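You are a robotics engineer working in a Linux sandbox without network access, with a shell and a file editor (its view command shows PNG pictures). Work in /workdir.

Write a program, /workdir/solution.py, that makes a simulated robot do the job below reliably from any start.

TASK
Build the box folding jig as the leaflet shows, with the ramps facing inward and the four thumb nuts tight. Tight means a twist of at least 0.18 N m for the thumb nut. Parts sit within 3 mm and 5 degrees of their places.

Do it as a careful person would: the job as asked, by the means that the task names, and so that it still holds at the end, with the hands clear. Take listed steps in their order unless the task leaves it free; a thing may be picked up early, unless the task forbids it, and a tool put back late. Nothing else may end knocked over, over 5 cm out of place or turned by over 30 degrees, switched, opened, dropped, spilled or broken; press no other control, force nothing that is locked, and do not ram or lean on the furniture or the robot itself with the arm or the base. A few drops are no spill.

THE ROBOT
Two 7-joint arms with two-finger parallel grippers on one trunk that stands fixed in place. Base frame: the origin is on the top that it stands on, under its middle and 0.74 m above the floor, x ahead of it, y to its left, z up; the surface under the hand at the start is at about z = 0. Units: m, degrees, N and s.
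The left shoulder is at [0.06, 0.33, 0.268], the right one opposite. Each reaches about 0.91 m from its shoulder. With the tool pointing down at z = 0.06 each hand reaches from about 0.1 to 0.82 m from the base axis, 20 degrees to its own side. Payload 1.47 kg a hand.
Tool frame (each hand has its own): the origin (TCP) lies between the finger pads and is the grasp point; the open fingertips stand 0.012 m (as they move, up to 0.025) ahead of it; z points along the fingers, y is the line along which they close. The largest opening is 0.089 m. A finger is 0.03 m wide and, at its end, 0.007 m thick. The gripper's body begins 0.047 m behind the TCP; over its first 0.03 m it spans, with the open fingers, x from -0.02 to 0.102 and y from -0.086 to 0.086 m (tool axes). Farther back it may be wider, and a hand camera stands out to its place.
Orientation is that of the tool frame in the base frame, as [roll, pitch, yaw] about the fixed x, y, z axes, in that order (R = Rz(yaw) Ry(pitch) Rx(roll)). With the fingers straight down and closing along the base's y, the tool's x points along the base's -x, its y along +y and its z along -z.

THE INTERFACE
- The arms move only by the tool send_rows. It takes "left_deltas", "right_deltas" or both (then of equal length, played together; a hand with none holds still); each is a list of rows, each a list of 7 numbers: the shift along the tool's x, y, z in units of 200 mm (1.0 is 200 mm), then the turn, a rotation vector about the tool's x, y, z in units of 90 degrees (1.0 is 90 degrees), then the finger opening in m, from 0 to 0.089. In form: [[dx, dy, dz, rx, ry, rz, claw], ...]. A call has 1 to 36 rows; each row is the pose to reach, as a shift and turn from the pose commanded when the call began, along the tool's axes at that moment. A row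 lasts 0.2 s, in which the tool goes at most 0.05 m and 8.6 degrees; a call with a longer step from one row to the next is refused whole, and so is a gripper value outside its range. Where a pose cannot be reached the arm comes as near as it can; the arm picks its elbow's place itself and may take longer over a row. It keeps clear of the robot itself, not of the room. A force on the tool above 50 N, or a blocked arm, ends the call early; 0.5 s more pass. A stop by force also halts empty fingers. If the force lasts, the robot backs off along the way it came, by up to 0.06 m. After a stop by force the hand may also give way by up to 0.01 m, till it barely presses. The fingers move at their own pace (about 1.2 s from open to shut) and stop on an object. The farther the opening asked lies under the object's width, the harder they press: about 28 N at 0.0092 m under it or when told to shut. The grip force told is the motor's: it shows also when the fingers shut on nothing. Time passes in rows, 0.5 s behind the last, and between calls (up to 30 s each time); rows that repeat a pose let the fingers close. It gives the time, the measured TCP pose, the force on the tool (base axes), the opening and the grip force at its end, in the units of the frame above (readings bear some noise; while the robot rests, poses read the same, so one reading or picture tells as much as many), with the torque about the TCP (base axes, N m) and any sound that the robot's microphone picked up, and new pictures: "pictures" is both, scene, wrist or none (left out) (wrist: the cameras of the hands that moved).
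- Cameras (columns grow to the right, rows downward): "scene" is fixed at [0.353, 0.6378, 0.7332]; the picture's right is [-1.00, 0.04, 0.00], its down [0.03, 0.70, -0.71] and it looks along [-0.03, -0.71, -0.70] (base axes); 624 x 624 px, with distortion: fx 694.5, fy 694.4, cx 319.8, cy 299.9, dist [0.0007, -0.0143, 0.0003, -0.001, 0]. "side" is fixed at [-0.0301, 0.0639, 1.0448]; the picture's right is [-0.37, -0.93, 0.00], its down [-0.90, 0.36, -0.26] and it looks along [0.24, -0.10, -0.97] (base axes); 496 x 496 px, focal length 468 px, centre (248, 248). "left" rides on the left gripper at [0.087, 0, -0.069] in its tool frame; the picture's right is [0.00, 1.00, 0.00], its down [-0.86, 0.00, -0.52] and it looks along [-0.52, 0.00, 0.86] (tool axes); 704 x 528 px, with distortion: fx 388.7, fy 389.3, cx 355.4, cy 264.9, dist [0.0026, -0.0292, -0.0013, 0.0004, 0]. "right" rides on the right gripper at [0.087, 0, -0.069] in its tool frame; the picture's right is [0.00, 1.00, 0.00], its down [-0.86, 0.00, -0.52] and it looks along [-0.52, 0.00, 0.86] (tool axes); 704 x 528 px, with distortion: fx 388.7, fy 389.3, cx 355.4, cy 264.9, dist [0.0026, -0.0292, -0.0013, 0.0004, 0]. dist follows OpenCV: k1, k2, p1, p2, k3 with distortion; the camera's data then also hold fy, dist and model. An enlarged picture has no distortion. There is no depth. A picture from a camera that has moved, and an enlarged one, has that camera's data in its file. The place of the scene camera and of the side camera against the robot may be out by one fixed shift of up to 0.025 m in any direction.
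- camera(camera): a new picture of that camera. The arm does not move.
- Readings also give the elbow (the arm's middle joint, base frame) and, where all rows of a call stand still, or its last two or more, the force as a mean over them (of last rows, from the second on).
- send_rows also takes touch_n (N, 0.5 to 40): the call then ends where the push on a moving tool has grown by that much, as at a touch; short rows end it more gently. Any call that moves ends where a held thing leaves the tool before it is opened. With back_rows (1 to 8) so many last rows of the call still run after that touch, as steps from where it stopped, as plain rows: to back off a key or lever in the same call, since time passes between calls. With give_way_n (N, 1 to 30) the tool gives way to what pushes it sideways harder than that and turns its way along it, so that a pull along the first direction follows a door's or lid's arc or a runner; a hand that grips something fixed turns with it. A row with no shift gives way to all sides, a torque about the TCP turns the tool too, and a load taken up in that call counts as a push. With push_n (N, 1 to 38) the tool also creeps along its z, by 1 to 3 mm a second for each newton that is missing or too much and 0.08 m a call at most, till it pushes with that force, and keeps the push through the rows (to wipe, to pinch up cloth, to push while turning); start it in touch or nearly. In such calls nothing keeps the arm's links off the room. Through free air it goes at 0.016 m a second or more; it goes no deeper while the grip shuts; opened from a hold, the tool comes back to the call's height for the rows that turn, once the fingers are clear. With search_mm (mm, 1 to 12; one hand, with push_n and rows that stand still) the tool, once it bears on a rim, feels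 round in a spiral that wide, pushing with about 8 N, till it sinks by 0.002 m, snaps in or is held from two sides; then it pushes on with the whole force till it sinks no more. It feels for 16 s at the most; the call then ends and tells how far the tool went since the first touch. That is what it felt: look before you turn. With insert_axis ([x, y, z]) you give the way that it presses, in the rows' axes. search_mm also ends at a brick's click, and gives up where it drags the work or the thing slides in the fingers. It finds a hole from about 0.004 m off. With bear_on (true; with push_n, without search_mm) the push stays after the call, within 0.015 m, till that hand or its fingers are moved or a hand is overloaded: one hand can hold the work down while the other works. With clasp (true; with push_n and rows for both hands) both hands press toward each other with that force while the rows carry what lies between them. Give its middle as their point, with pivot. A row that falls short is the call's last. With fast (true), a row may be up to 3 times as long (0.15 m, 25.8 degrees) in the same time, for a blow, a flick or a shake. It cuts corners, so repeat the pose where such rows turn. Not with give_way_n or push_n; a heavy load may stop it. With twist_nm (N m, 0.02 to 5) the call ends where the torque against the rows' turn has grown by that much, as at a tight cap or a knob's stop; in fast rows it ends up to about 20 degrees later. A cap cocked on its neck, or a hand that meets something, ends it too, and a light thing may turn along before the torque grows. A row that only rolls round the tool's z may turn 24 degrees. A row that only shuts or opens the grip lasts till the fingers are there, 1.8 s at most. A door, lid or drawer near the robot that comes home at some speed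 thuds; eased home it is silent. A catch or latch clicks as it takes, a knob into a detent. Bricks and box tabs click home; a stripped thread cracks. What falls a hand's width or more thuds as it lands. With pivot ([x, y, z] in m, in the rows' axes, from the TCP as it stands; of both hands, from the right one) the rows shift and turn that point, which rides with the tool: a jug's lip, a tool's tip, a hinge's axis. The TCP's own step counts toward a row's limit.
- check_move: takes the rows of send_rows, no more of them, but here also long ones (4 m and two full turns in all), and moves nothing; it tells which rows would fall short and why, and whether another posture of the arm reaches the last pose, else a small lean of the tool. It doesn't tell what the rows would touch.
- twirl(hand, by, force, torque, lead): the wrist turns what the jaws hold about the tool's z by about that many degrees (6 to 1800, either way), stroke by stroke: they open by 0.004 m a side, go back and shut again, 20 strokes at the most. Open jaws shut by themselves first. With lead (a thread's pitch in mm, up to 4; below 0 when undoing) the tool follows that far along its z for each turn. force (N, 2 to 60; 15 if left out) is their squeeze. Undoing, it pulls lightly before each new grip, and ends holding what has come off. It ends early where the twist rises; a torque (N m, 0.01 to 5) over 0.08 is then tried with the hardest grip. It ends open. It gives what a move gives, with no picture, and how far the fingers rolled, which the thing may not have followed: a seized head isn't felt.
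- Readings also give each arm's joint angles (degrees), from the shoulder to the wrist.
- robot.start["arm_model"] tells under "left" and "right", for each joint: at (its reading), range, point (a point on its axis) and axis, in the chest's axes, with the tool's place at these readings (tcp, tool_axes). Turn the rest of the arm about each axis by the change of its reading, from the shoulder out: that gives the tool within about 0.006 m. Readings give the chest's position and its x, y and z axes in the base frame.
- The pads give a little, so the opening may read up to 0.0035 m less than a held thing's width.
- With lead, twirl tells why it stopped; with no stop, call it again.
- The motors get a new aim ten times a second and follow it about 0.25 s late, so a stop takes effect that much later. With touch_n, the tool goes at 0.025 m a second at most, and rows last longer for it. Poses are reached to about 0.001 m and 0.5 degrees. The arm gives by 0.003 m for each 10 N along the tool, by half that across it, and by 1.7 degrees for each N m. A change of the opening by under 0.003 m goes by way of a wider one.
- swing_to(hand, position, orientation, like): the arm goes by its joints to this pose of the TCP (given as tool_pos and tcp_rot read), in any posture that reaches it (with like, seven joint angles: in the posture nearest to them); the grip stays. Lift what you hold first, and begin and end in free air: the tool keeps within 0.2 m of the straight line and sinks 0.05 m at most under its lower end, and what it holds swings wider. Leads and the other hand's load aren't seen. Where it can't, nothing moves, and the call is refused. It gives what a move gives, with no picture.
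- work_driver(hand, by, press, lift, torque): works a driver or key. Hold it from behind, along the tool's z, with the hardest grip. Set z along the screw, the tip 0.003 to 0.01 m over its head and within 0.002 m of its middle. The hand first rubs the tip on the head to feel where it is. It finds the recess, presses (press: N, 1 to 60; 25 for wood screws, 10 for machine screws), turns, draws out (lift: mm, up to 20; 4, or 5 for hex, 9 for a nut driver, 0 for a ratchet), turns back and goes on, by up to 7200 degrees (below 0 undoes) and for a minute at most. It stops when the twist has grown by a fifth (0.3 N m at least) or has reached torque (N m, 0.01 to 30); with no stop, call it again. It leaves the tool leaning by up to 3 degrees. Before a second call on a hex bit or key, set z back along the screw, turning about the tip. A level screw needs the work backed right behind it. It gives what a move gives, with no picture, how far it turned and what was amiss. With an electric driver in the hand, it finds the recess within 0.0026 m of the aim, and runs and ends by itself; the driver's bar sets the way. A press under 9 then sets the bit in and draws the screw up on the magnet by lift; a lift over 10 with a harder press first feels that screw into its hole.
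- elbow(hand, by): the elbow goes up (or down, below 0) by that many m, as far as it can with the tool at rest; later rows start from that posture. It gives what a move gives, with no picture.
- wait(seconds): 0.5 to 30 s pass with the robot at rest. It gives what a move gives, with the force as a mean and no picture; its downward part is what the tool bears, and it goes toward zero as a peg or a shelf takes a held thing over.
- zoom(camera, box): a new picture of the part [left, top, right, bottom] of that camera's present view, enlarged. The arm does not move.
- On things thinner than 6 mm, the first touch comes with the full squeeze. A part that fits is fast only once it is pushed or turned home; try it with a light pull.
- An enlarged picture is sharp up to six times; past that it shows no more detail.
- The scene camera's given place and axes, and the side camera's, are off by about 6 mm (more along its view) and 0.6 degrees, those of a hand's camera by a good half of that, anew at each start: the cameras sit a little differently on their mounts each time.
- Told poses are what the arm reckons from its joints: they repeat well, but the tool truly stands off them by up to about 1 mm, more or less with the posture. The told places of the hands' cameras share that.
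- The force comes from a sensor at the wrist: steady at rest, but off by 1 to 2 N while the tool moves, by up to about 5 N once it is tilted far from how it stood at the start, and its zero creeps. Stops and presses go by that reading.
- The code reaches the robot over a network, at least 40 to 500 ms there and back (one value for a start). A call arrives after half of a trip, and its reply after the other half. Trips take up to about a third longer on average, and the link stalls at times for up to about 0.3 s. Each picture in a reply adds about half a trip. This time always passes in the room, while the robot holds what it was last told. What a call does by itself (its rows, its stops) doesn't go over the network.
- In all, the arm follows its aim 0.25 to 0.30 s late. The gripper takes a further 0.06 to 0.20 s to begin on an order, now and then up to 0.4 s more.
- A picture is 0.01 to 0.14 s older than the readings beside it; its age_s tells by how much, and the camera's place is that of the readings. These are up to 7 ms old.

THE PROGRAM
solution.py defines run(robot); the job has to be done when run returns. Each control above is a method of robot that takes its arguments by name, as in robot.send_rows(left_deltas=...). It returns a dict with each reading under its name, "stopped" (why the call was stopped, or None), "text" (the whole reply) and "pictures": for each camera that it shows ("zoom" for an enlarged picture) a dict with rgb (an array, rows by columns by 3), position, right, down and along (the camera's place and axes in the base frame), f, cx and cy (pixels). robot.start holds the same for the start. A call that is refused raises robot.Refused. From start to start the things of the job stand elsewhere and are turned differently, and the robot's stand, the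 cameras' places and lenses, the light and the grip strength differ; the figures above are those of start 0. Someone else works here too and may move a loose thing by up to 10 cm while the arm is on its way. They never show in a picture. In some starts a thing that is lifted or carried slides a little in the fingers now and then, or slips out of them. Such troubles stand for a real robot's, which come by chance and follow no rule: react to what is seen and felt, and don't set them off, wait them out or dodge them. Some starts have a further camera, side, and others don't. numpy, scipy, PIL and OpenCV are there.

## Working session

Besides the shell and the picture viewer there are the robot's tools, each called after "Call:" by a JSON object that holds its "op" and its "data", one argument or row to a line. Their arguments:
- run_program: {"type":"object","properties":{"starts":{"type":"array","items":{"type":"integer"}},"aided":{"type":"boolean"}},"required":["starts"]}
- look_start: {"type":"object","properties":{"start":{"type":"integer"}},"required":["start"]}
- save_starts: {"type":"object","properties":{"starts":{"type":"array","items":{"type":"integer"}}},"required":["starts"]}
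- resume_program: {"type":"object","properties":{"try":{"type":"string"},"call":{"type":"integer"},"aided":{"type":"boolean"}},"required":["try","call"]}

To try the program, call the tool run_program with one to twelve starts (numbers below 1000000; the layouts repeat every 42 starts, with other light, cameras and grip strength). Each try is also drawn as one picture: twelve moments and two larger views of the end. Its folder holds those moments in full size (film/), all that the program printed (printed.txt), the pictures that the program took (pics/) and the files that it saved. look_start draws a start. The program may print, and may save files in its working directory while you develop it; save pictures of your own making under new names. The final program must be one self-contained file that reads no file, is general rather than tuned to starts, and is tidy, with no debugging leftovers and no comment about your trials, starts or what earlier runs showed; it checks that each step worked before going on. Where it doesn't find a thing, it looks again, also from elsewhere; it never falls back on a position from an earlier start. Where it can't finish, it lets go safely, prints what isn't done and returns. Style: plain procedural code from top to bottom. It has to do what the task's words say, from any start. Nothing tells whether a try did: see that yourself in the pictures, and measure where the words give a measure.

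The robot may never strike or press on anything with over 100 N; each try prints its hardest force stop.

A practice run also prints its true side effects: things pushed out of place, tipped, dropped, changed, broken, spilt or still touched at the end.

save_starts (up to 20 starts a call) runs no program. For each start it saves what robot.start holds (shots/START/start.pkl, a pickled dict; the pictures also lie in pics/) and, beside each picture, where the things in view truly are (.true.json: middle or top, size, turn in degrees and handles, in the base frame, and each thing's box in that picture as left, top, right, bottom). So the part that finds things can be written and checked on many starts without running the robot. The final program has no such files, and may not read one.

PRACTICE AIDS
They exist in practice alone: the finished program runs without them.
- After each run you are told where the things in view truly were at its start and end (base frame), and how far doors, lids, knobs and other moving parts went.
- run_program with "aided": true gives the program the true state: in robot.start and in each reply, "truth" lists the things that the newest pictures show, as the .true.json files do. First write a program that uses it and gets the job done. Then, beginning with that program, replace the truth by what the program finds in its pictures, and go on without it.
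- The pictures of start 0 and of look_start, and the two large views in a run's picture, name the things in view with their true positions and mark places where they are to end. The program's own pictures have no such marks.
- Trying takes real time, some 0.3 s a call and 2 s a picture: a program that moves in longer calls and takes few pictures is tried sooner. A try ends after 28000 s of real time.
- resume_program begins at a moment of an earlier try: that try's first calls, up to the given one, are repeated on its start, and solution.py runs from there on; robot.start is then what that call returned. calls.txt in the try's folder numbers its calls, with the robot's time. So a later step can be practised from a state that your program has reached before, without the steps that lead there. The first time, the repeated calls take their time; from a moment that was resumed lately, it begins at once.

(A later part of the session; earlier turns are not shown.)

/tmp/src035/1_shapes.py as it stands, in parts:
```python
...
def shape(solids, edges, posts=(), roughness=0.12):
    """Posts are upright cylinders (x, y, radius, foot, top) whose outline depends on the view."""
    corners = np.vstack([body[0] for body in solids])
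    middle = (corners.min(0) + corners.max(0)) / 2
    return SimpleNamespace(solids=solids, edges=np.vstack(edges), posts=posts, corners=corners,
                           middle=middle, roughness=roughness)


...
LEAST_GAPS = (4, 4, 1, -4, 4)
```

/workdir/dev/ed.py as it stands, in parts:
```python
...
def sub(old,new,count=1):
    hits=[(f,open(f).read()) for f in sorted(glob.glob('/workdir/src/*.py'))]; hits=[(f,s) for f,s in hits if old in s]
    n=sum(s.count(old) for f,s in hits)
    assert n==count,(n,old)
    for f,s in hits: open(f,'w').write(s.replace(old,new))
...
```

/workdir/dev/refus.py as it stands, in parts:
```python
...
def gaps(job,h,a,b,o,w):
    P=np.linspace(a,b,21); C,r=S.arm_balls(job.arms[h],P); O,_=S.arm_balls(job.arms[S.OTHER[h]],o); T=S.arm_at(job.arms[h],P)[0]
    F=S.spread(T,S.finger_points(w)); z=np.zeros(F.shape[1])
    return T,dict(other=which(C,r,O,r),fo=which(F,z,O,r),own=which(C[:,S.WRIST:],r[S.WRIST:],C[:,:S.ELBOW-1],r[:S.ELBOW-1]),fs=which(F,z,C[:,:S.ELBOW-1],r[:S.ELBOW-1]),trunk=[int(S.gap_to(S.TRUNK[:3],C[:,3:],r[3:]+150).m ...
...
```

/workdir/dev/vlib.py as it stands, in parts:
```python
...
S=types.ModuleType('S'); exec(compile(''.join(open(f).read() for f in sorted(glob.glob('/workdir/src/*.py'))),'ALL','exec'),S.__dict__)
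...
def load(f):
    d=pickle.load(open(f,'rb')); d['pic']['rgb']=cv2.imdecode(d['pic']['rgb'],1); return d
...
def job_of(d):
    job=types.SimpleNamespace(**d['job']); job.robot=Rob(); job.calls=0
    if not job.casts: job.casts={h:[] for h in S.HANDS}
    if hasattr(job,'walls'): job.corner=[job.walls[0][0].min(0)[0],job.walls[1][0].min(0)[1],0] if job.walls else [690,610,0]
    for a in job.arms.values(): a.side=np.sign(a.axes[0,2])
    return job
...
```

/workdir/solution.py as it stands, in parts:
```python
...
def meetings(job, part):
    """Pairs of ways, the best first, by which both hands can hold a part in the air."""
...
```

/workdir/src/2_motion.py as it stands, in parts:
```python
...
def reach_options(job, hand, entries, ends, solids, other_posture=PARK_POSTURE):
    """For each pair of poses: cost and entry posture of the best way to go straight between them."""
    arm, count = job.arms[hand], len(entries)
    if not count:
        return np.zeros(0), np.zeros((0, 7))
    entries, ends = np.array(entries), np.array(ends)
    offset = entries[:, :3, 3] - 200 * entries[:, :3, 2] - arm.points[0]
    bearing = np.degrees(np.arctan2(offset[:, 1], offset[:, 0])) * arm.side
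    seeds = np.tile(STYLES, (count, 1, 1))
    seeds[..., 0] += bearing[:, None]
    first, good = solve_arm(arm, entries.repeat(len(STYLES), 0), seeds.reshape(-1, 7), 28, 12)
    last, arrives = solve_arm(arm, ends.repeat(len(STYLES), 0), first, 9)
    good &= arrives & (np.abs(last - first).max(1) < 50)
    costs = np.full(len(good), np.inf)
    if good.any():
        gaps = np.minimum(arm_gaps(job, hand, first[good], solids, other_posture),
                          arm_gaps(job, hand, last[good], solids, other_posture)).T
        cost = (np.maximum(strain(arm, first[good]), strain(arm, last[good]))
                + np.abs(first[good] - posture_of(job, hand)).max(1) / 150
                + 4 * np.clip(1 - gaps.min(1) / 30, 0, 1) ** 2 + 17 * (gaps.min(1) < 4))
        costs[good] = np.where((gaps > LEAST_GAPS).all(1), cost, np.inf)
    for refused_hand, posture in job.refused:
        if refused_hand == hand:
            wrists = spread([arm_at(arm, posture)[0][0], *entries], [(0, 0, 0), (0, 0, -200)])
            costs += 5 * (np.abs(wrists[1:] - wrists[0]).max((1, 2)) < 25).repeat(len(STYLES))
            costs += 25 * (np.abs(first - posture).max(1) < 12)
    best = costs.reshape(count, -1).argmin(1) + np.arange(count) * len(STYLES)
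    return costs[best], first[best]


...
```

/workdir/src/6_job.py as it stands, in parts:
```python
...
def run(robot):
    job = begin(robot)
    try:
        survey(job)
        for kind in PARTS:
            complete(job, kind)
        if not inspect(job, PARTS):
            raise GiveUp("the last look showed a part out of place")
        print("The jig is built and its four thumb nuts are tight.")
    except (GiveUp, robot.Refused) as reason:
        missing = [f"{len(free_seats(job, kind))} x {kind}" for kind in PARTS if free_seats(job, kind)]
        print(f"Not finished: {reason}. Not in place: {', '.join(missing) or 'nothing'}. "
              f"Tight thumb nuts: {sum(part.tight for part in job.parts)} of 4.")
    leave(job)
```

```bash
cd /workdir && cat dev/ed.py && cat dev/vlib.py && cat dev/guard.py && cat mk.sh && ls runs | tail -15
```

```text
import glob
def sub(old,new,count=1):
    hits=[(f,open(f).read()) for f in sorted(glob.glob('/workdir/src/*.py'))]; hits=[(f,s) for f,s in hits if old in s]
    n=sum(s.count(old) for f,s in hits)
    assert n==count,(n,old)
    for f,s in hits: open(f,'w').write(s.replace(old,new))
def fn(name,new):
    for f in sorted(glob.glob('/workdir/src/*.py')):
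        s=open(f).read(); a=s.find('\ndef %s('%name)
        if a>=0:
            b=s.find('\n\n\n',a+1); b=len(s)-1 if b<0 else b
            new=new.strip('\n')
            open(f,'w').write(s[:a+1]+new+s[b:] if new else s[:a-2]+s[b:]); return
    raise KeyError(name)
import sys,pickle,glob,json,time,types,cv2,numpy as np
np.set_printoptions(precision=2,suppress=True,linewidth=200)
S=types.ModuleType('S'); exec(compile(''.join(open(f).read() for f in sorted(glob.glob('/workdir/src/*.py'))),'ALL','exec'),S.__dict__)
KIND={'jig base':'base','long fence':'long fence','short fence':'short fence','corner clamp':'clamp','thumb nut':'nut','jig leaflet':'leaflet','clamp board':'board','fence board':'board'}
def load(f):
    d=pickle.load(open(f,'rb')); d['pic']['rgb']=cv2.imdecode(d['pic']['rgb'],1); return d
class Rob:
    def camera(s,camera): return {'pictures':{camera:s.pic}}
def job_of(d):
    job=types.SimpleNamespace(**d['job']); job.robot=Rob(); job.calls=0
    if not job.casts: job.casts={h:[] for h in S.HANDS}
    if hasattr(job,'walls'): job.corner=[job.walls[0][0].min(0)[0],job.walls[1][0].min(0)[1],0] if job.walls else [690,610,0]
    for a in job.arms.values(): a.side=np.sign(a.axes[0,2])
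    return job
def view_of(job,d):
    job.reading=d['job']['reading']; job.robot.pic=d['pic']; v=S.take_view(job,d['args']['camera']); v.truth=d['truth']; return v
def run_views(folder):
    ds=[load(f) for f in sorted(glob.glob(folder+'/v*.pkl'))]; job=job_of(ds[0]); vs=[view_of(job,d) for d in ds]
    T={}
    for d in ds:
        for t in d['truth'] or []: T[t['name'],tuple(t.get('centre',()))]=t
    return job,vs,[t for t in T.values() if t['name'] in KIND]
def tpose(t):
    k=KIND[t['name']]; P=S.frame(np.array(t['centre'])*1000,(0,0,t['yaw']))
    return P@S.frame(-S.SHAPES[k].middle)
def draw(job,v,things,scale=1,screens=[]):
    im=cv2.resize(v.rgb.clip(0,255).astype(np.uint8),None,fx=scale,fy=scale,interpolation=cv2.INTER_CUBIC if scale>1 else cv2.INTER_AREA)
    for k,P in things:
        e=S.visible_edges(job,v,k,P,screens)
        if len(e):
            for u in (S.project(job,v,S.apply(P,e[:,:3]))[0]+.5)*scale-.5: cv2.circle(im,(int(u[0]*16),int(u[1]*16)),10,(0,255,0),-1,cv2.LINE_AA,4)
    return im
def mont(ims,cols,out):
    ims=list(ims)
    while len(ims)%cols: ims.append(np.zeros_like(ims[0]))
    cv2.imwrite(out,np.vstack([np.hstack(ims[i:i+cols]) for i in range(0,len(ims),cols)])[...,::-1])
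def shot_views(n):
    r=Rob(); r.start=pickle.load(open(f'/workdir/shots/{n}/start.pkl','rb')); job=S.begin(r); vs=[]; T={}
    for h in S.HANDS: r.pic=r.start['pictures'][h]; vs.append(S.take_view(job,h))
    for f in glob.glob(f'/workdir/shots/{n}/pics/*.true.json'):
        for t in json.load(open(f))['things']: T[t['name'],tuple(t.get('centre',()))]=t
    return job,vs,[t for t in T.values() if t['name'] in KIND]
_tp=tpose
def tpose(t):
    if t['name']=='jig leaflet': return S.frame([t['centre'][0]*1000,t['centre'][1]*1000,0],(0,0,t['yaw']+90))@S.frame((-99.3,0,0))
    return _tp(t)@S.spin(90*('board' in t['name']))


# ---- dev only
import time as _time, pickle as _pickle, traceback as _tb
np.set_printoptions(precision=1,suppress=True,linewidth=200)
_T0=_time.time(); _LIMIT=LIMIT_S; _LOG=open('log.txt','w')
def _log(*a): print(*a,file=_LOG,flush=True)
def _lite(job):
    d={k:v for k,v in vars(job).items() if k!='robot'}
    d['reading']={x:y for x,y in job.reading.items() if x not in('pictures','truth')}
    d['parts']=[SimpleNamespace(**{**vars(p),'views':[]}) for p in job.parts]; return d
_begin=begin
def begin(robot):
    global _T0
    _T0=_time.time(); return _begin(robot)
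_call=call
def call(job,name,**a):
    if _time.time()-_T0>_LIMIT: _log('DEV TIME BUDGET'); raise SystemExit('dev time budget')
    t=_time.time()
    try: r=_call(job,name,**a)
    except job.robot.Refused as e:
        _log('#%d REFUSED'%job.calls,name,np.array(a.get('position',0))*1000,np.round(a.get('like',0)),str(e)[:200]); raise
    hand=a.get('hand') or ('left' if 'left_deltas' in a else 'right')
    if name in('camera','zoom'):
        c=dict(list(r['pictures'].values())[0]); c['rgb']=cv2.imencode('.jpg',c['rgb'],[1,96,cv2.IMWRITE_JPEG_SAMPLING_FACTOR,cv2.IMWRITE_JPEG_SAMPLING_FACTOR_444])[1]
        _pickle.dump(dict(pic=c,args=a,truth=r.get('truth'),job=_lite(job)),open('v%04d.pkl'%job.calls,'wb'))
        _log('#%d %s %s [%.1f/%d]'%(job.calls,name,a['camera'],_time.time()-t,_time.time()-_T0))
    elif hand+'_tool_pos' in r:
        extra=[l[:170] for l in r['text'].split('\n') if not l.startswith(('time','left_','right_','chest','left j','right j','head'))]
        off=' off %d'%np.abs(np.array(a['like'])-r[hand+'_joint angles']).max() if 'like' in a else ''
        _log('#%d %s %s t=%s'%(job.calls,name[:5],hand[0],r['time']),np.round(np.array(r[hand+'_tool_pos'])*1000,1).tolist(),r[hand+'_tcp_rot'],'F',r[hand+'_ft_force'],'Tz',r[hand+'_ft_torque'][2],'w %.1f'%(1000*r[hand+'_width']),('q %s%s'%(np.round(r[hand+'_joint angles']).astype(int).tolist(),off) if off else ''),'!%s'%extra if extra else '','[%d]'%(_time.time()-_T0))
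    return r
def _ps(job,p):
    P=pose_of(job,p); return '%s%s y%.0f t%.0f%s%s'%(p.kind[:2],middle_of(p.kind,P),yaw_of(P),tilt_of(P),' in '+p.hand[0] if p.hand else '',' seat%d'%p.seat if p.seat is not None else '')
def _wrap(name,pre=None,post=None):
    f=globals()[name]
    def g(job,*a,**k):
        if pre: _log('>',name,pre(job,*a,**k))
        r=f(job,*a,**k)
        if post:
            s=post(r,job,*a,**k)
            if s: _log('  <',name,s)
        return r
    globals()[name]=g
_wrap('survey',None,lambda r,job:'base %s %.1f '%(job.base[:3,3],yaw_of(job.base))+str([difference(np.eye(4),m) for m in job.mounts.values()])+'; '.join(_ps(job,p)+' q%.2f'%p.quality for p in job.parts))
_wrap('pick_up',lambda job,p,w,t:_ps(job,p)+' %s cost %.1f grip %.1f'%(w.hand,w.cost,w.grip.cost),lambda r,job,p,*a:'' if p.hand else 'FAILED')
_wrap('locate',None,lambda r,job,v,p,g,*a,**k:'%s %s q%.2f %s'%(p.kind[:2],'held' if p.hand else 'loose' if p.seat is None else 'seat',r[1],difference(g[0],r[0])) if len(v)<3 and not p.hand else '')
_wrap('fit',None,lambda r,job,v,kind,g,*a,**k:'base s%.2f %s'%(r[1],difference(g,r[0])[[0,1,2,5]]) if kind=='base' else '')
_wrap('check_seat',None,lambda r,job,p,v:'' if r else 'NOT SEATED')
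_ch=check_hold
def check_hold(job,p):
    b=p.pose; r=_ch(job,p); _log('  < hold',('q%.2f %s %.1f'%(p.quality,middle_of(p.kind,p.pose)-middle_of(p.kind,b),apart(b,p.pose)[1])+(' SLID' if np.linalg.norm(middle_of(p.kind,p.pose)-middle_of(p.kind,b))>3 or apart(b,p.pose)[1]>4 else '')) if r else 'SLIPPED'); return r
_wrap('look_again',None,lambda r,job,h,p:_ps(job,p) if r else 'GONE')
_wrap('sink_onto',None,lambda r,job,h,g:'%s %s'%('ok' if (tool_pose(job,h)-g)[2,3]<2.5 else 'STUCK',(tool_pose(job,h)-g)[:3,3]))
for _n in('put_aside','hand_over','tighten','fit_in_place'): _wrap(_n,lambda job,p,*a:_ps(job,p))
for _n in('search','find_base_again'): _wrap(_n,lambda job,*a:'SEARCH %s'%(a,))
_wrap('square_up',lambda job,c:'SQUARED %.1f'%c.skew)
_wrap('inspect',lambda job,k:str(list(k)))
_wrap('travel',None,lambda r,job,h,g,*a,**k:'' if r else 'NOTRAVEL %s %s'%(h,g.round()))
_run=run
def run(robot):
    try: _run(robot); _log('END',int(_time.time()-_T0))
    except Exception: _log('CRASH',_tb.format_exc()); print('CRASH')
_wrap('drag_out',lambda job,p:'DRAG '+_ps(job,p))
#!/bin/bash
# mk.sh limit extra...
L=$1; shift
cat src/*.py > solution.py; sed "s/LIMIT_S/$L/" dev/guard.py >> solution.py; for f in "$@"; do cat $f >> solution.py; done
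python3 -m py_compile solution.py; grep -nE "^ *while " solution.py
032_start153
033_start3
034_start3
035_start145
035_start148
035_start149
035_start151
035_start155
035_start156
035_start157
035_start158
035_start160
035_start161
035_start163
035_start172
```

```bash
cd /workdir && cat src/1_shapes.py
```

```text
"""Builds the box folding jig: long fences, short fences, corner clamps, thumb nuts.

Lengths are in millimetres and angles in degrees. A pose is a 4 x 4 matrix.
"""
from itertools import islice, product
from types import SimpleNamespace

import cv2
import numpy as np
from scipy.optimize import least_squares
from scipy.spatial import ConvexHull
from scipy.spatial.transform import Rotation

HANDS = ("left", "right")
OTHER = {"left": "right", "right": "left"}
PARTS = {"long fence": 2, "short fence": 2, "clamp": 4, "nut": 4}
CORNERS = ((1, 1), (-1, 1), (-1, -1), (1, -1))

BOARD_TOP = 8.0
DECK = 28.0
PIN_TOP = 42.0
CLAMP_SEAT = 44.0
THREAD_START = 64.0
STUD_TOP = 72.0
THREAD_LENGTH = 8.0
THREAD_PITCH = 1.25
NUT_TORQUE = 0.26

CAMERA_IN_TOOL = np.array([87.0, 0.0, -69.0])
CAMERA_LEAN = 31.0
WIDE_OPEN = 89.0
PARK_POSTURE = np.array([-40.0, -35.0, 0.0, 125.0, 0.0, 90.0, 0.0])
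MOST_CALLS = 1500


class GiveUp(Exception):
    """The job cannot be finished."""


# ---------------------------------------------------------------- poses

def frame(shift=(0, 0, 0), turn=(0, 0, 0)):
    pose = np.eye(4)
    pose[:3, :3] = cv2.Rodrigues(np.radians(np.asarray(turn, float)))[0]
    pose[:3, 3] = shift
    return pose


def spin(angle):
    return frame(turn=(0, 0, angle))


def raised(pose, height):
    return frame((0, 0, height)) @ pose


def inverse(pose):
    return np.linalg.inv(pose)


def apply(pose, points):
    return np.asarray(points, float) @ pose[:3, :3].T + pose[:3, 3]


def difference(start, end):
    """Shift and turn that lead from one pose to another, in the axes of the first."""
    step = inverse(start) @ end
    return np.r_[step[:3, 3], Rotation.from_matrix(step[:3, :3]).as_rotvec(degrees=True)]


def apart(start, end):
    step = difference(start, end)
    return np.linalg.norm(step[:3]), np.linalg.norm(step[3:])


def tilt_of(pose):
    return np.degrees(np.arccos(np.clip(pose[2, 2], -1, 1)))


def yaw_of(pose):
    return np.degrees(np.arctan2(pose[1, 0], pose[0, 0]))


def unit(vectors):
    return vectors / (np.linalg.norm(vectors, axis=-1, keepdims=True) + 1e-12)


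POINT_DOWN = frame(turn=(180, 0, 0))


# ---------------------------------------------------------------- shapes

def solid(corners):
    """A convex body as its corners and its bounding planes."""
    corners = np.array(corners, float)
    return corners, np.unique(ConvexHull(corners).equations.round(6) + 0.0, axis=0)


def block(x_span, y_span, z_span):
    return solid(list(product(x_span, y_span, z_span)))


def drum(x, y, radius, z_span, sides=12):
    return solid([(x + radius * np.cos(a), y + radius * np.sin(a), z)
                  for a in np.arange(sides) * 2 * np.pi / sides for z in z_span])


def placed(solids, pose):
    return [(apply(pose, corners), planes @ inverse(pose)) for corners, planes in solids]


def edge(*corners, step=2.5):
    """Points along a chain of straight edges, each followed by its direction."""
    rows = []
    for start, end in zip(np.array(corners[:-1], float), np.array(corners[1:], float)):
        count = max(2, int(np.linalg.norm(end - start) / step) - 1)
        rows += [np.r_[start + (end - start) * (k + 1) / (count + 1), unit(end - start)]
                 for k in range(count)]
    return np.array(rows)


def outline(corners, z, step=2.5):
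    return edge(*[(x, y, z) for x, y in [*corners, corners[0]]], step=step)


def ring(x, y, z, radius, count):
    a = np.arange(count) * 2 * np.pi / count
    return np.c_[x + radius * np.cos(a), y + radius * np.sin(a), np.full(count, z),
                 -np.sin(a), np.cos(a), np.zeros(count)]


def shape(solids, edges, posts=(), roughness=0.12):
    """Posts are upright cylinders (x, y, radius, foot, top) whose outline depends on the view."""
    corners = np.vstack([body[0] for body in solids])
    middle = (corners.min(0) + corners.max(0)) / 2
    return SimpleNamespace(solids=solids, edges=np.vstack(edges), posts=posts, corners=corners,
                           middle=middle, roughness=roughness)


def fence_shape(half, height):
    """Origin under the middle of the foot; the ramp faces -y."""
    body = half - 19
    profile = [(15, 16), (15, height), (-1, height), (-15, height - 15), (-15, 16)]
    edges = [outline([(half * sx, 15 * sy) for sx, sy in CORNERS], 0, 3.5)]
    edges += [edge((-body, y, z), (body, y, z), step=3.5) for y, z in profile[1:4]]
    for end in (-1, 1):
        edges.append(edge(*[(end * body, y, z) for y, z in profile + profile[:1]]))
        edges.append(edge((end * body, -15, 16), (end * half, -15, 16),
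                          (end * half, 15, 16), (end * body, 15, 16)))
        edges += [edge((end * half, y, 0), (end * half, y, 16)) for y in (-15, 15)]
        edges.append(ring(end * (half - 10), 0, 16, 4.75, 16))
    return shape([block((-half, half), (-15, 15), (0, 16)),
                  solid([(x, y, z) for x in (-body, body)
                         for y, z in profile[1:4] + [(-15, 0), (15, 0)]])], edges)


def clamp_shape(half=11.75, arm=41.75):
    """Origin under the hole; the arms run along -x and -y."""
    plan = [(half, half), (-arm, half), (-arm, -half), (-half, -half), (-half, -arm), (half, -arm)]
    edges = [outline(plan, 0), outline(plan, 12), ring(0, 0, 12, 4.85, 20)]
    edges += [edge((x, y, 0), (x, y, 12)) for x, y in plan]
    return shape([block((-arm, half), (-half, half), (0, 12)), block((-half, half), (-arm, half), (0, 12))], edges)


def nut_shape():
    """A knurled disc on a low boss."""
    edges = [ring(0, 0, z, radius, count) for z, radius, count
             in ((14, 4.2, 28), (14, 14.5, 79), (3.8, 14.5, 79), (0, 8.8, 44), (0, 4.2, 28))]
    return shape([drum(0, 0, 14.6, (3.8, 14), 36), drum(0, 0, 8.8, (0, 4), 24)], edges, [(0, 0, 14.85, 4, 14)], 0.4)


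def base_shape():
    """Origin on the table under the middle; x runs along the long fences."""
    solids = [block((-130, 130), (-110, 110), (0, DECK - 0.7))]
    edges = [outline([(130 * sx, 110 * sy) for sx, sy in CORNERS], DECK - 0.7, 6),
             outline([(80 * sx, 60 * sy) for sx, sy in CORNERS], DECK + 1.2, 3)]
    posts = []
    for sx, sy in CORNERS:
        for x, y in ((65 * sx, 78 * sy), (98 * sx, 45 * sy)):
            solids.append(drum(x, y, 4, (DECK, PIN_TOP), 6))
            edges.append(ring(x, y, PIN_TOP, 2.8, 8))
        x, y = 101 * sx, 81 * sy
        solids += [drum(x, y, 12, (DECK, CLAMP_SEAT)), drum(x, y, 3.9, (CLAMP_SEAT, STUD_TOP), 8)]
        edges += [ring(x, y, CLAMP_SEAT, 11.9, 16), ring(x, y, STUD_TOP, 3, 10)]
        posts.append((x, y, 3.95, CLAMP_SEAT + 4, STUD_TOP - 2))
    return shape(solids, edges, posts, roughness=0.2)


def board_shape():
    return shape([block((-140, 140), (-90, 90), (0, BOARD_TOP))],
                 [outline([(140 * sx, 90 * sy) for sx, sy in CORNERS], z, 8) for z in (0, BOARD_TOP)],
                 roughness=0.6)


SHEET = frame(turn=(0, -60, 0))
DRAWINGS = [(193, 150, 28, 40), (193, 50, 28, 40), (193, -50, 28, 40), (193, -150, 28, 40),
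            (57, 150, 28, 40), (75, 25, 45, 62), (71, -127, 58, 70), (291, 78, 14, 130)]


def leaflet_shape():
    """Origin under the sheet's lower edge. In the frame SHEET, x runs up the sheet; DRAWINGS are
    the middles and half sizes of what is printed there."""
    edges = [edge(*apply(SHEET, [(x + dx * sx, y + dy * sy, 0) for sx, sy in CORNERS + CORNERS[:1]]), step=8)
             for x, y, dx, dy in ((157, 0, 151, 210), (71, -127, 51, 61))]
    return shape([solid([(x, y, z) for x, z in ((0, 0), (196, 0), (160, 267), (154, 267))
                         for y in (-210, 210)])], edges, roughness=1.0)


SHAPES = {"long fence": fence_shape(75, 52), "short fence": fence_shape(55, 44), "clamp": clamp_shape(),
          "nut": nut_shape(), "base": base_shape(), "board": board_shape(), "leaflet": leaflet_shape()}

SEATS = {
    "long fence": [frame((0, 78, DECK)), frame((0, -78, DECK), (0, 0, 180))],
    "short fence": [frame((98, 0, DECK), (0, 0, -90)), frame((-98, 0, DECK), (0, 0, 90))],
    "clamp": [frame((101 * sx, 81 * sy, CLAMP_SEAT), (0, 0, 90 * k))
              for k, (sx, sy) in enumerate(CORNERS)],
    "nut": [frame((101 * sx, 81 * sy, THREAD_START)) for sx, sy in CORNERS],
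}

TRUNK = [block((-110, 75), (-25, 25), (85, 111)), drum(0, 0, 50, (0, 85)),
         solid([(x + dx, dy, z) for x, z in ((0, 112), (-110, 760)) for dx, dy in product((-18, 18), repeat=2)])]
COLUMNS = [drum(60, y, radius, z_span, 24) for y in (-330, 330)
           for radius, z_span in ((46, (0, 29)), (75, (29, 100)), (63, (100, 200)))]
TRUNK += COLUMNS + [drum(60, y, 66, (0, 14)) for y in (-330, 330)]

# The wall ahead, its shelf and the wall to the left, from the corner where they meet the table.
ROOM = [block((0, 300), (-2500, 300), (0, 1500)), block((-260, 0), (-2500, 0), (740, 1500)),
        block((-2000, 0), (0, 300), (0, 1500))]


def fingertip_lead(opening):
    """How far the fingertips stand ahead of the TCP; the fingers swing on 55 mm links."""
    return np.sqrt(55 ** 2 - (opening / 2 - 9) ** 2) - 30


FINGER_PROFILE = ((0, 7), (6, 7), (9, 11), (21, 11), (30, 12), (38, 16), (47, 24), (56, 34), (70, 42))


def finger_points(opening):
    """Points on both fingers and their links, in the tool frame."""
    return np.array([(x, side * (opening / 2 + share * thick), fingertip_lead(opening) - back)
                     for side in (-1, 1) for back, thick in FINGER_PROFILE
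                     for share in (0, 1) for x in (-15, -5, 5, 15)])


HAND_BALLS = np.array([(0, y, -66, 21) for y in (-48, -24, 0, 24, 48)]
                      + [(0, y, z, 39) for y in (-16, 16) for z in (-100, -125)]
                      + [(0, 0, z, 44) for z in (-155, -185, -215, -245, -270)]
                      + [(89, 0, -76, 24), (68, 0, -98, 20), (46, 0, -115, 20)], float)

# Balls that cover an arm: the place along the link, the place along its joint's axis, the radius.
COLUMN_BALLS = ((200, 0, 48), (130, 0, 48), (65, 0, 56))
UPPER_ARM_BALLS = ((0, 0, 66), (0, 62, 54), (85, 62, 52), (150, 0, 58), (150, 55, 50), (220, 0, 56))
ELBOW_BALLS = ((0, -50, 56), (0, 32, 56))
FOREARM_BALLS = ((290, 0, 58), (230, 0, 50), (170, -15, 48))
WRIST_BALLS = ((115, -45, 42), (60, -50, 44), (0, -40, 54), (0, 35, 54))
ELBOW = len(COLUMN_BALLS + UPPER_ARM_BALLS)
WRIST = ELBOW + len(ELBOW_BALLS + FOREARM_BALLS)
HAND = WRIST + len(WRIST_BALLS)
OWN_MARGIN = 20.0
COLUMN_MARGIN = 7.0
# The least that each of an arm's gaps may be. The robot keeps clear of itself, so those two may be cut finer.
LEAST_GAPS = (4, 4, 1, -4, 4)
```

```bash
cd /workdir && python3 --version && cat > /tmp/e1.py <<'EOF'
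import sys; sys.path.insert(0,'dev')
from ed import *
sub("(gaps > LEAST_GAPS).all(1)","(gaps > LEAST_GAPS[:gaps.shape[1]]).all(1)")
sub("    except (GiveUp, robot.Refused) as reason:","    except (GiveUp, robot.Refused, ValueError, LookupError) as reason:")
EOF
python3 /tmp/e1.py && tail -12 runs/035_start151/log.txt | cut -c1-200 && ls runs/035_start151/v*.pkl | tail -2 && ls runs/035_start155/v*.pkl | tail -2
```

```text
Python 3.13.15
    r=f(job,*a,**k)
  File "solution.py", line 1591, in hand_over
    for _, give, take in meetings(job, part)[:3]:
                         ~~~~~~~~^^^^^^^^^^^
  File "solution.py", line 1575, in meetings
    give_costs, give_postures = reach_options(job, giver, gives, gives @ frame((0, 0, -LIFT)), solids, None)
                                ~~~~~~~~~~~~~^^^^^^^^^^^^^^^^^^^^^^^^^^^^^^^^^^^^^^^^^^^^^^^^^^^^^^^^^^^^^^^
  File "solution.py", line 414, in reach_options
    costs[good] = np.where((gaps > LEAST_GAPS).all(1), cost, np.inf)
                            ^^^^^^^^^^^^^^^^^
ValueError: operands could not be broadcast together with shapes (623,4) (5,) 

runs/035_start151/v0070.pkl
runs/035_start151/v0075.pkl
runs/035_start155/v0057.pkl
runs/035_start155/v0062.pkl
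```

```bash
cd /workdir && cat src/5_grips.py
```

```text
# ---------------------------------------------------------------- choosing grips

LIFT = 70.0


def grip_places(kind):
    """Where a part can be held: a frame (y across the part, z toward the hand), the width there,
    how far the fingers may reach past it, how they may lean, and a cost."""
    leans = range(-45, 46, 15)
    if kind == "nut":
        return [(frame((0, 0, 7)), 29.5, (4.7, 1.5, -1.5), leans, 0),
                (frame((0, 0, 7)), 29.5, (8, 4.7), (-75, -60, 60, 75), 0),
                (spin(90) @ frame((0, 0, 7), (180, 0, 0)), 29.5, (5.8,), (-45, 45), 0),
                (frame((0, 0, 16), (0, 90, 0)), 29.5, (13,), (-45, 45), 0)]
    if kind == "clamp":
        return ([(frame((-5.3, -5.3, 6), (0, 0, -45)), 48.5, (4, 1), (0,), 0)]
                + [(spin(yaw) @ frame((-31, 0, 6)), 24, (4, 1), leans, 3) for yaw in (0, 90)]
                + [(spin(yaw) @ frame((-15, 0, 6), (0, 0, 90)), 53.5, (4,), leans, 6) for yaw in (0, 90)])
    body, _, height = SHAPES[kind].solids[1][0].max(0)
    places = []
    for x in (0, 13 - body, body - 13):
        places += [(frame((x, 0, 24)), 30, (11, -2), leans, abs(x) / 12),
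                   (frame((x, 0, 12), (180, 0, 0)), 30, (11,), leans, abs(x) / 12)]
        places += [(frame((x, 0, height / 2), (roll, 0, 0)), height, (12.5, 5.5), leans[1:-1], abs(x) / 12)
                   for roll in (90, -90)]
    return places


def grips_of(kind):
    """Poses of the tool in a part's frame."""
    grips = []
    for place, width, depths, leans, cost in grip_places(kind):
        for lean, depth, facing in product(leans, depths, (0, 180)):
            low_corner, advance = -15 if lean > 0 else 15, 20 * np.sin(np.radians(lean))
            pose = (place @ spin(facing) @ POINT_DOWN @ frame((low_corner + advance, 0, depth), (0, lean, 0))
                    @ frame((-low_corner, 0, -fingertip_lead(width))))
            room = min(gap_to(SHAPES[kind].solids, spread([pose], finger_points(width + 8)))[0],
                       gap_to(SHAPES[kind].solids, spread([pose], HAND_BALLS[:, :3]), HAND_BALLS[:, 3])[0] - 4)
            if room > 2:
                grips.append(SimpleNamespace(pose=pose, width=width, upright=place[2, 2] > 0.9,
                                             cost=cost + abs(lean) / 10 + 2 * depths.index(depth) ** 2))
    return grips


GRIPS = {kind: grips_of(kind) for kind in PARTS}


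def by_cost(options):
    return sorted(options, key=lambda option: option.cost)


def present_grip(part, tip=0):
    """The grip that holds a part, or one that is tipped from it about the part's middle."""
    pivot = frame(middle_of(part.kind, part.pose))
    pose = inverse(part.pose) @ pivot @ frame(turn=(0, tip, 0)) @ inverse(pivot)
    return SimpleNamespace(pose=pose, width=part.width, cost=0)


def ways(job, hand, part, poses, grips, spares, slant=0.0):
    """The ways, cheapest first, in which a hand can come down on a part in one of these poses with
    one of these grips, with the fingers open by one of the spares more than the part is wide.
    With a slant of 0 it comes from above, with a slant of 1 along its fingers."""
    found, solids = [], obstacles(job, part)
    twins = [spin(yaw) for yaw in range(0, 360, 15 if part.kind == "nut" and grips[0].width else 360)]
    for (index, pose), twin, grip in product(enumerate(poses), twins, grips):
        tool = pose @ twin @ grip.pose
        if tool[2, 2] < -0.62 and abs(tool[2, 1]) < 0.62:
            misses = sum(np.less(apart(tool, missed), (6, 12)).all() for missed in job.missed)
            up = unit((1 - slant) * ((0, 0, 1) - tool[2, 1] * tool[:3, 1]) - slant * tool[:3, 2])
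            found += [SimpleNamespace(hand=hand, index=index, pose=pose @ twin, grip=grip, tool=tool, up=up,
                                      entry=frame(LIFT * up) @ tool, opening=min(grip.width + spare, WIDE_OPEN),
                                      cost=grip.cost + 6 * (1 + tool[2, 2]) + abs(spares[0] - spare) / 6 + 3 * misses)
                      for spare in spares]
    openings = {opening for way in found for opening in (way.opening, way.grip.width)}
    fingers, clear = {opening: finger_points(opening) for opening in openings}, []
    for first in range(0, len(found), 200):
        batch = found[first:first + 200]
        shut = np.array([apply(way.tool, fingers[way.grip.width]) for way in batch])
        wide = np.array([apply(way.tool, fingers[way.opening]) for way in batch])
        ups = np.array([way.up for way in batch])[:, None]
        below = np.minimum(gap_to(solids, np.hstack([shut, wide])), shut[..., 2].min(1))
        beside = gap_to(solids, np.hstack([wide + rise * ups for rise in (4, 20, 40)]))
        load = spread([way.pose for way in batch], SHAPES[part.kind].edges[::5, :3])
        own = np.minimum(gap_to(COLUMNS, wide + LIFT * ups) - 2 * COLUMN_MARGIN,
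                         gap_to(TRUNK, np.hstack([load + rise * ups for rise in (20, 45, LIFT)])))
        for way, low, side, room in zip(batch, below, beside, own):
            way.cost += 6 * max(0, 1 - side / 5.5) ** 2 + 25 * (room < 1)
            if low > 0.6 and side > 1.2:
                clear.append(way)
    clear, good, roomy = by_cost(clear), [], 0
    for first in range(0, len(clear), 120):
        batch = clear[first:first + 120]
        costs, postures = reach_options(job, hand, [way.entry for way in batch], [way.tool for way in batch], solids)
        for way, cost, posture in zip(batch, costs, postures):
            way.cost, way.posture = way.cost + cost, posture
        good += [way for way in batch if way.cost < 60]
        roomy += (costs < 20).sum()
        if roomy > 30:
            break
    return by_cost(good)


def second_grips(kind, grip):
    """Upright grips, the best first, that the other hand can take while this grip holds."""
    def balls(pose, opening):
        return spread([pose], np.vstack([finger_points(opening), HAND_BALLS[:, :3]]))

    first, fingers = balls(grip.pose, grip.width + 10), placed(finger_solids(grip.width), grip.pose)
    radii = np.r_[np.zeros(first.shape[1] - len(HAND_BALLS)), HAND_BALLS[:, 3]]
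    rated, body = [], radii > 0
    for other in GRIPS[kind]:
        if other.upright and gap_to(fingers, spread([other.pose], finger_points(other.width)))[0] > 3:
            second = balls(other.pose, other.width + 20)
            bodies = ball_gap(first[:, body], radii[body], second[:, body], radii[body])[0]
            if bodies > 15 and ball_gap(first, radii, second, radii)[0] > 8:
                rated.append((other.cost + max(0, 45 - bodies) / 5, other))
    return sorted(rated, key=lambda entry: entry[0])


def best_pick(job, part, targets):
    """The best way to pick a part up, counting what it then takes to bring it to one of the targets.
    In a cramped spot the hand comes in on a slant, and its fingers may have to straddle an arm's column."""
    picks, best = [], None
    for slant, spares in ((0, (16, 8)), (1, (16, 8, 59)), (0.5, (16, 8))):
        if all(way.cost > 14 for way in picks):
            picks += [way for hand in HANDS
                      for way in ways(job, hand, part, [part.pose], GRIPS[part.kind], spares, slant)]
    for way in by_cost({(way.hand, id(way.grip)): way for way in reversed(by_cost(picks))}.values()):
        if best is None or way.cost + way.grip.cost < best.cost:
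            puts = ways(job, way.hand, part, targets, [way.grip], (7,))
            passes = [] if way.grip.upright else second_grips(part.kind, way.grip)
            alone = min(puts[0].cost, 20) if puts else 25 if way.grip.upright else 50
            way.cost += min(alone, 25 + passes[0][0] if passes else 50)
            best = way if best is None or way.cost < best.cost else best
    return best


def slides(job, part):
    """Shifts along the ground, the best first, that take a part past everything to where it can be gripped."""
    points = apply(part.pose, SHAPES[part.kind].edges[::3, :3])
    solids = [body for body in obstacles(job, part) if body[0][:, 2].max() > points[:, 2].min() + 4]
    least = min(2, gap_to(solids, points[None])[0]) - 1
    shifts = [apply(spin(bearing), (length, 0, 0)) for bearing in range(0, 360, 20) for length in (45, 90)]
    shifts = [shift for shift in shifts if gap_to(solids, points + np.linspace(0, shift, 10)[:, None]).min() > least]
    poses = [frame(shift) @ part.pose for shift in shifts]
    grips = [grip for grip in GRIPS[part.kind] if grip.cost < 5]
    picks = by_cost(way for hand in HANDS for way in ways(job, hand, part, poses, grips, (16,)))
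    return [shifts[index] for index in dict.fromkeys(way.index for way in picks)]


def presses(part):
    """Poses of the tool, in a part's frame, in which the shut fingertips rest on its top."""
    points, found = apply(part.pose, SHAPES[part.kind].edges[:, :3]), []
    top = points[points[:, 2] > points[:, 2].max() - 1.5]
    offsets = top - top.mean(0)
    for offset in [np.zeros(3), *0.75 * offsets[(offsets[:, :2] @ np.transpose(CORNERS)).argmax(0)]]:
        for yaw, roll, pitch in product(range(0, 360, 30), (0, -35, 35), (0, -25, 25, -45, 45)):
            tool = frame(top.mean(0) + offset, (0, 0, yaw)) @ POINT_DOWN @ frame(turn=(roll, pitch, 0))
            tool = tool @ frame((15 * np.sign(pitch), -7 * np.sign(roll), -fingertip_lead(0)))
            found.append(SimpleNamespace(pose=inverse(part.pose) @ tool, width=0, cost=np.linalg.norm(offset) / 8))
    return found


def drags(job, part):
    """Ways, the cheapest first, to press on a part and slide it by a shift to where it can be gripped."""
    shifts, solids, grips = slides(job, part), obstacles(job, part), presses(part)
    for way in by_cost(way for hand in HANDS for way in ways(job, hand, part, [part.pose], grips, (0,), 0.7)):
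        for shift in shifts:
            tools = np.array([frame(share * shift) @ way.tool for share in (0.2, 0.4, 0.6, 0.8, 1)]
                             + [frame(shift) @ way.entry])
            postures, reached = solve_arm(job.arms[way.hand], tools, [way.posture] * len(tools))
            if (reached.all() and arm_gaps(job, way.hand, postures, solids, PARK_POSTURE).min() > 3
                    and gap_to(solids, spread(tools, finger_points(0))).min() > 1):
                yield way, shift
                break


def free_places(job, part, roll):
    """Poses in which a part can lie flat and free between the arms, the best first."""
    poses = np.array([frame((x, y, ground_at(job, (x, y))), (0, 0, yaw)) @ resting(part.kind, roll)
                      for x, y in [job.base[:2, 3], *product(range(200, 500, 40), range(-360, 361, 40))]
                      for yaw in yaw_of(job.base) + np.arange(0, 360, 45)])
    points = spread(poses, SHAPES[part.kind].edges[::3, :3])
    middles = points.mean(1, keepdims=True)
    even = np.ptp(ground_at(job, points + 10 * unit(points - middles)), axis=1) < 1
    points[..., 2] = points[..., 2].min(1, keepdims=True) + 5
    upright = [body for body in obstacles(job, part) if body[0][:, 2].max() > BOARD_TOP + 1]
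    room = np.where(points[:, 0, 2] > DECK,
                    gap_to([body for body in upright if body[0][:, 2].max() > DECK], points), gap_to(upright, points))
    costs = np.linalg.norm(middles[:, 0, :2] - (320, 0), axis=1) - 6 * room
    return [poses[k] for k in costs.argsort() if even[k] and room[k] > 12][:32]
```

```bash
cd /workdir && cat > /tmp/t1.py <<'EOF'
import sys; sys.path.insert(0,'dev')
from vlib import *
for f in ('runs/035_start151/v0075.pkl','runs/035_start155/v0062.pkl'):
    d=load(f); job=job_of(d)
    p=[p for p in job.parts if p.hand][0]
    t=time.time(); m=S.meetings(job,p); print(f,p.kind,p.hand,len(m),[round(x[0],1) for x in m[:3]],time.time()-t)
EOF
python3 /tmp/t1.py && cat src/*.py > solution.py && python3 -m py_compile solution.py && awk 'length>120' solution.py && wc -l solution.py && cp -r src /tmp/src036
```

```text
runs/035_start151/v0075.pkl long fence left 168 [np.float64(8.5), np.float64(8.9), np.float64(9.0)] 1.6195905208587646
runs/035_start155/v0062.pkl long fence left 161 [np.float64(3.7), np.float64(3.8), np.float64(4.2)] 1.9521427154541016
1813 solution.py
```

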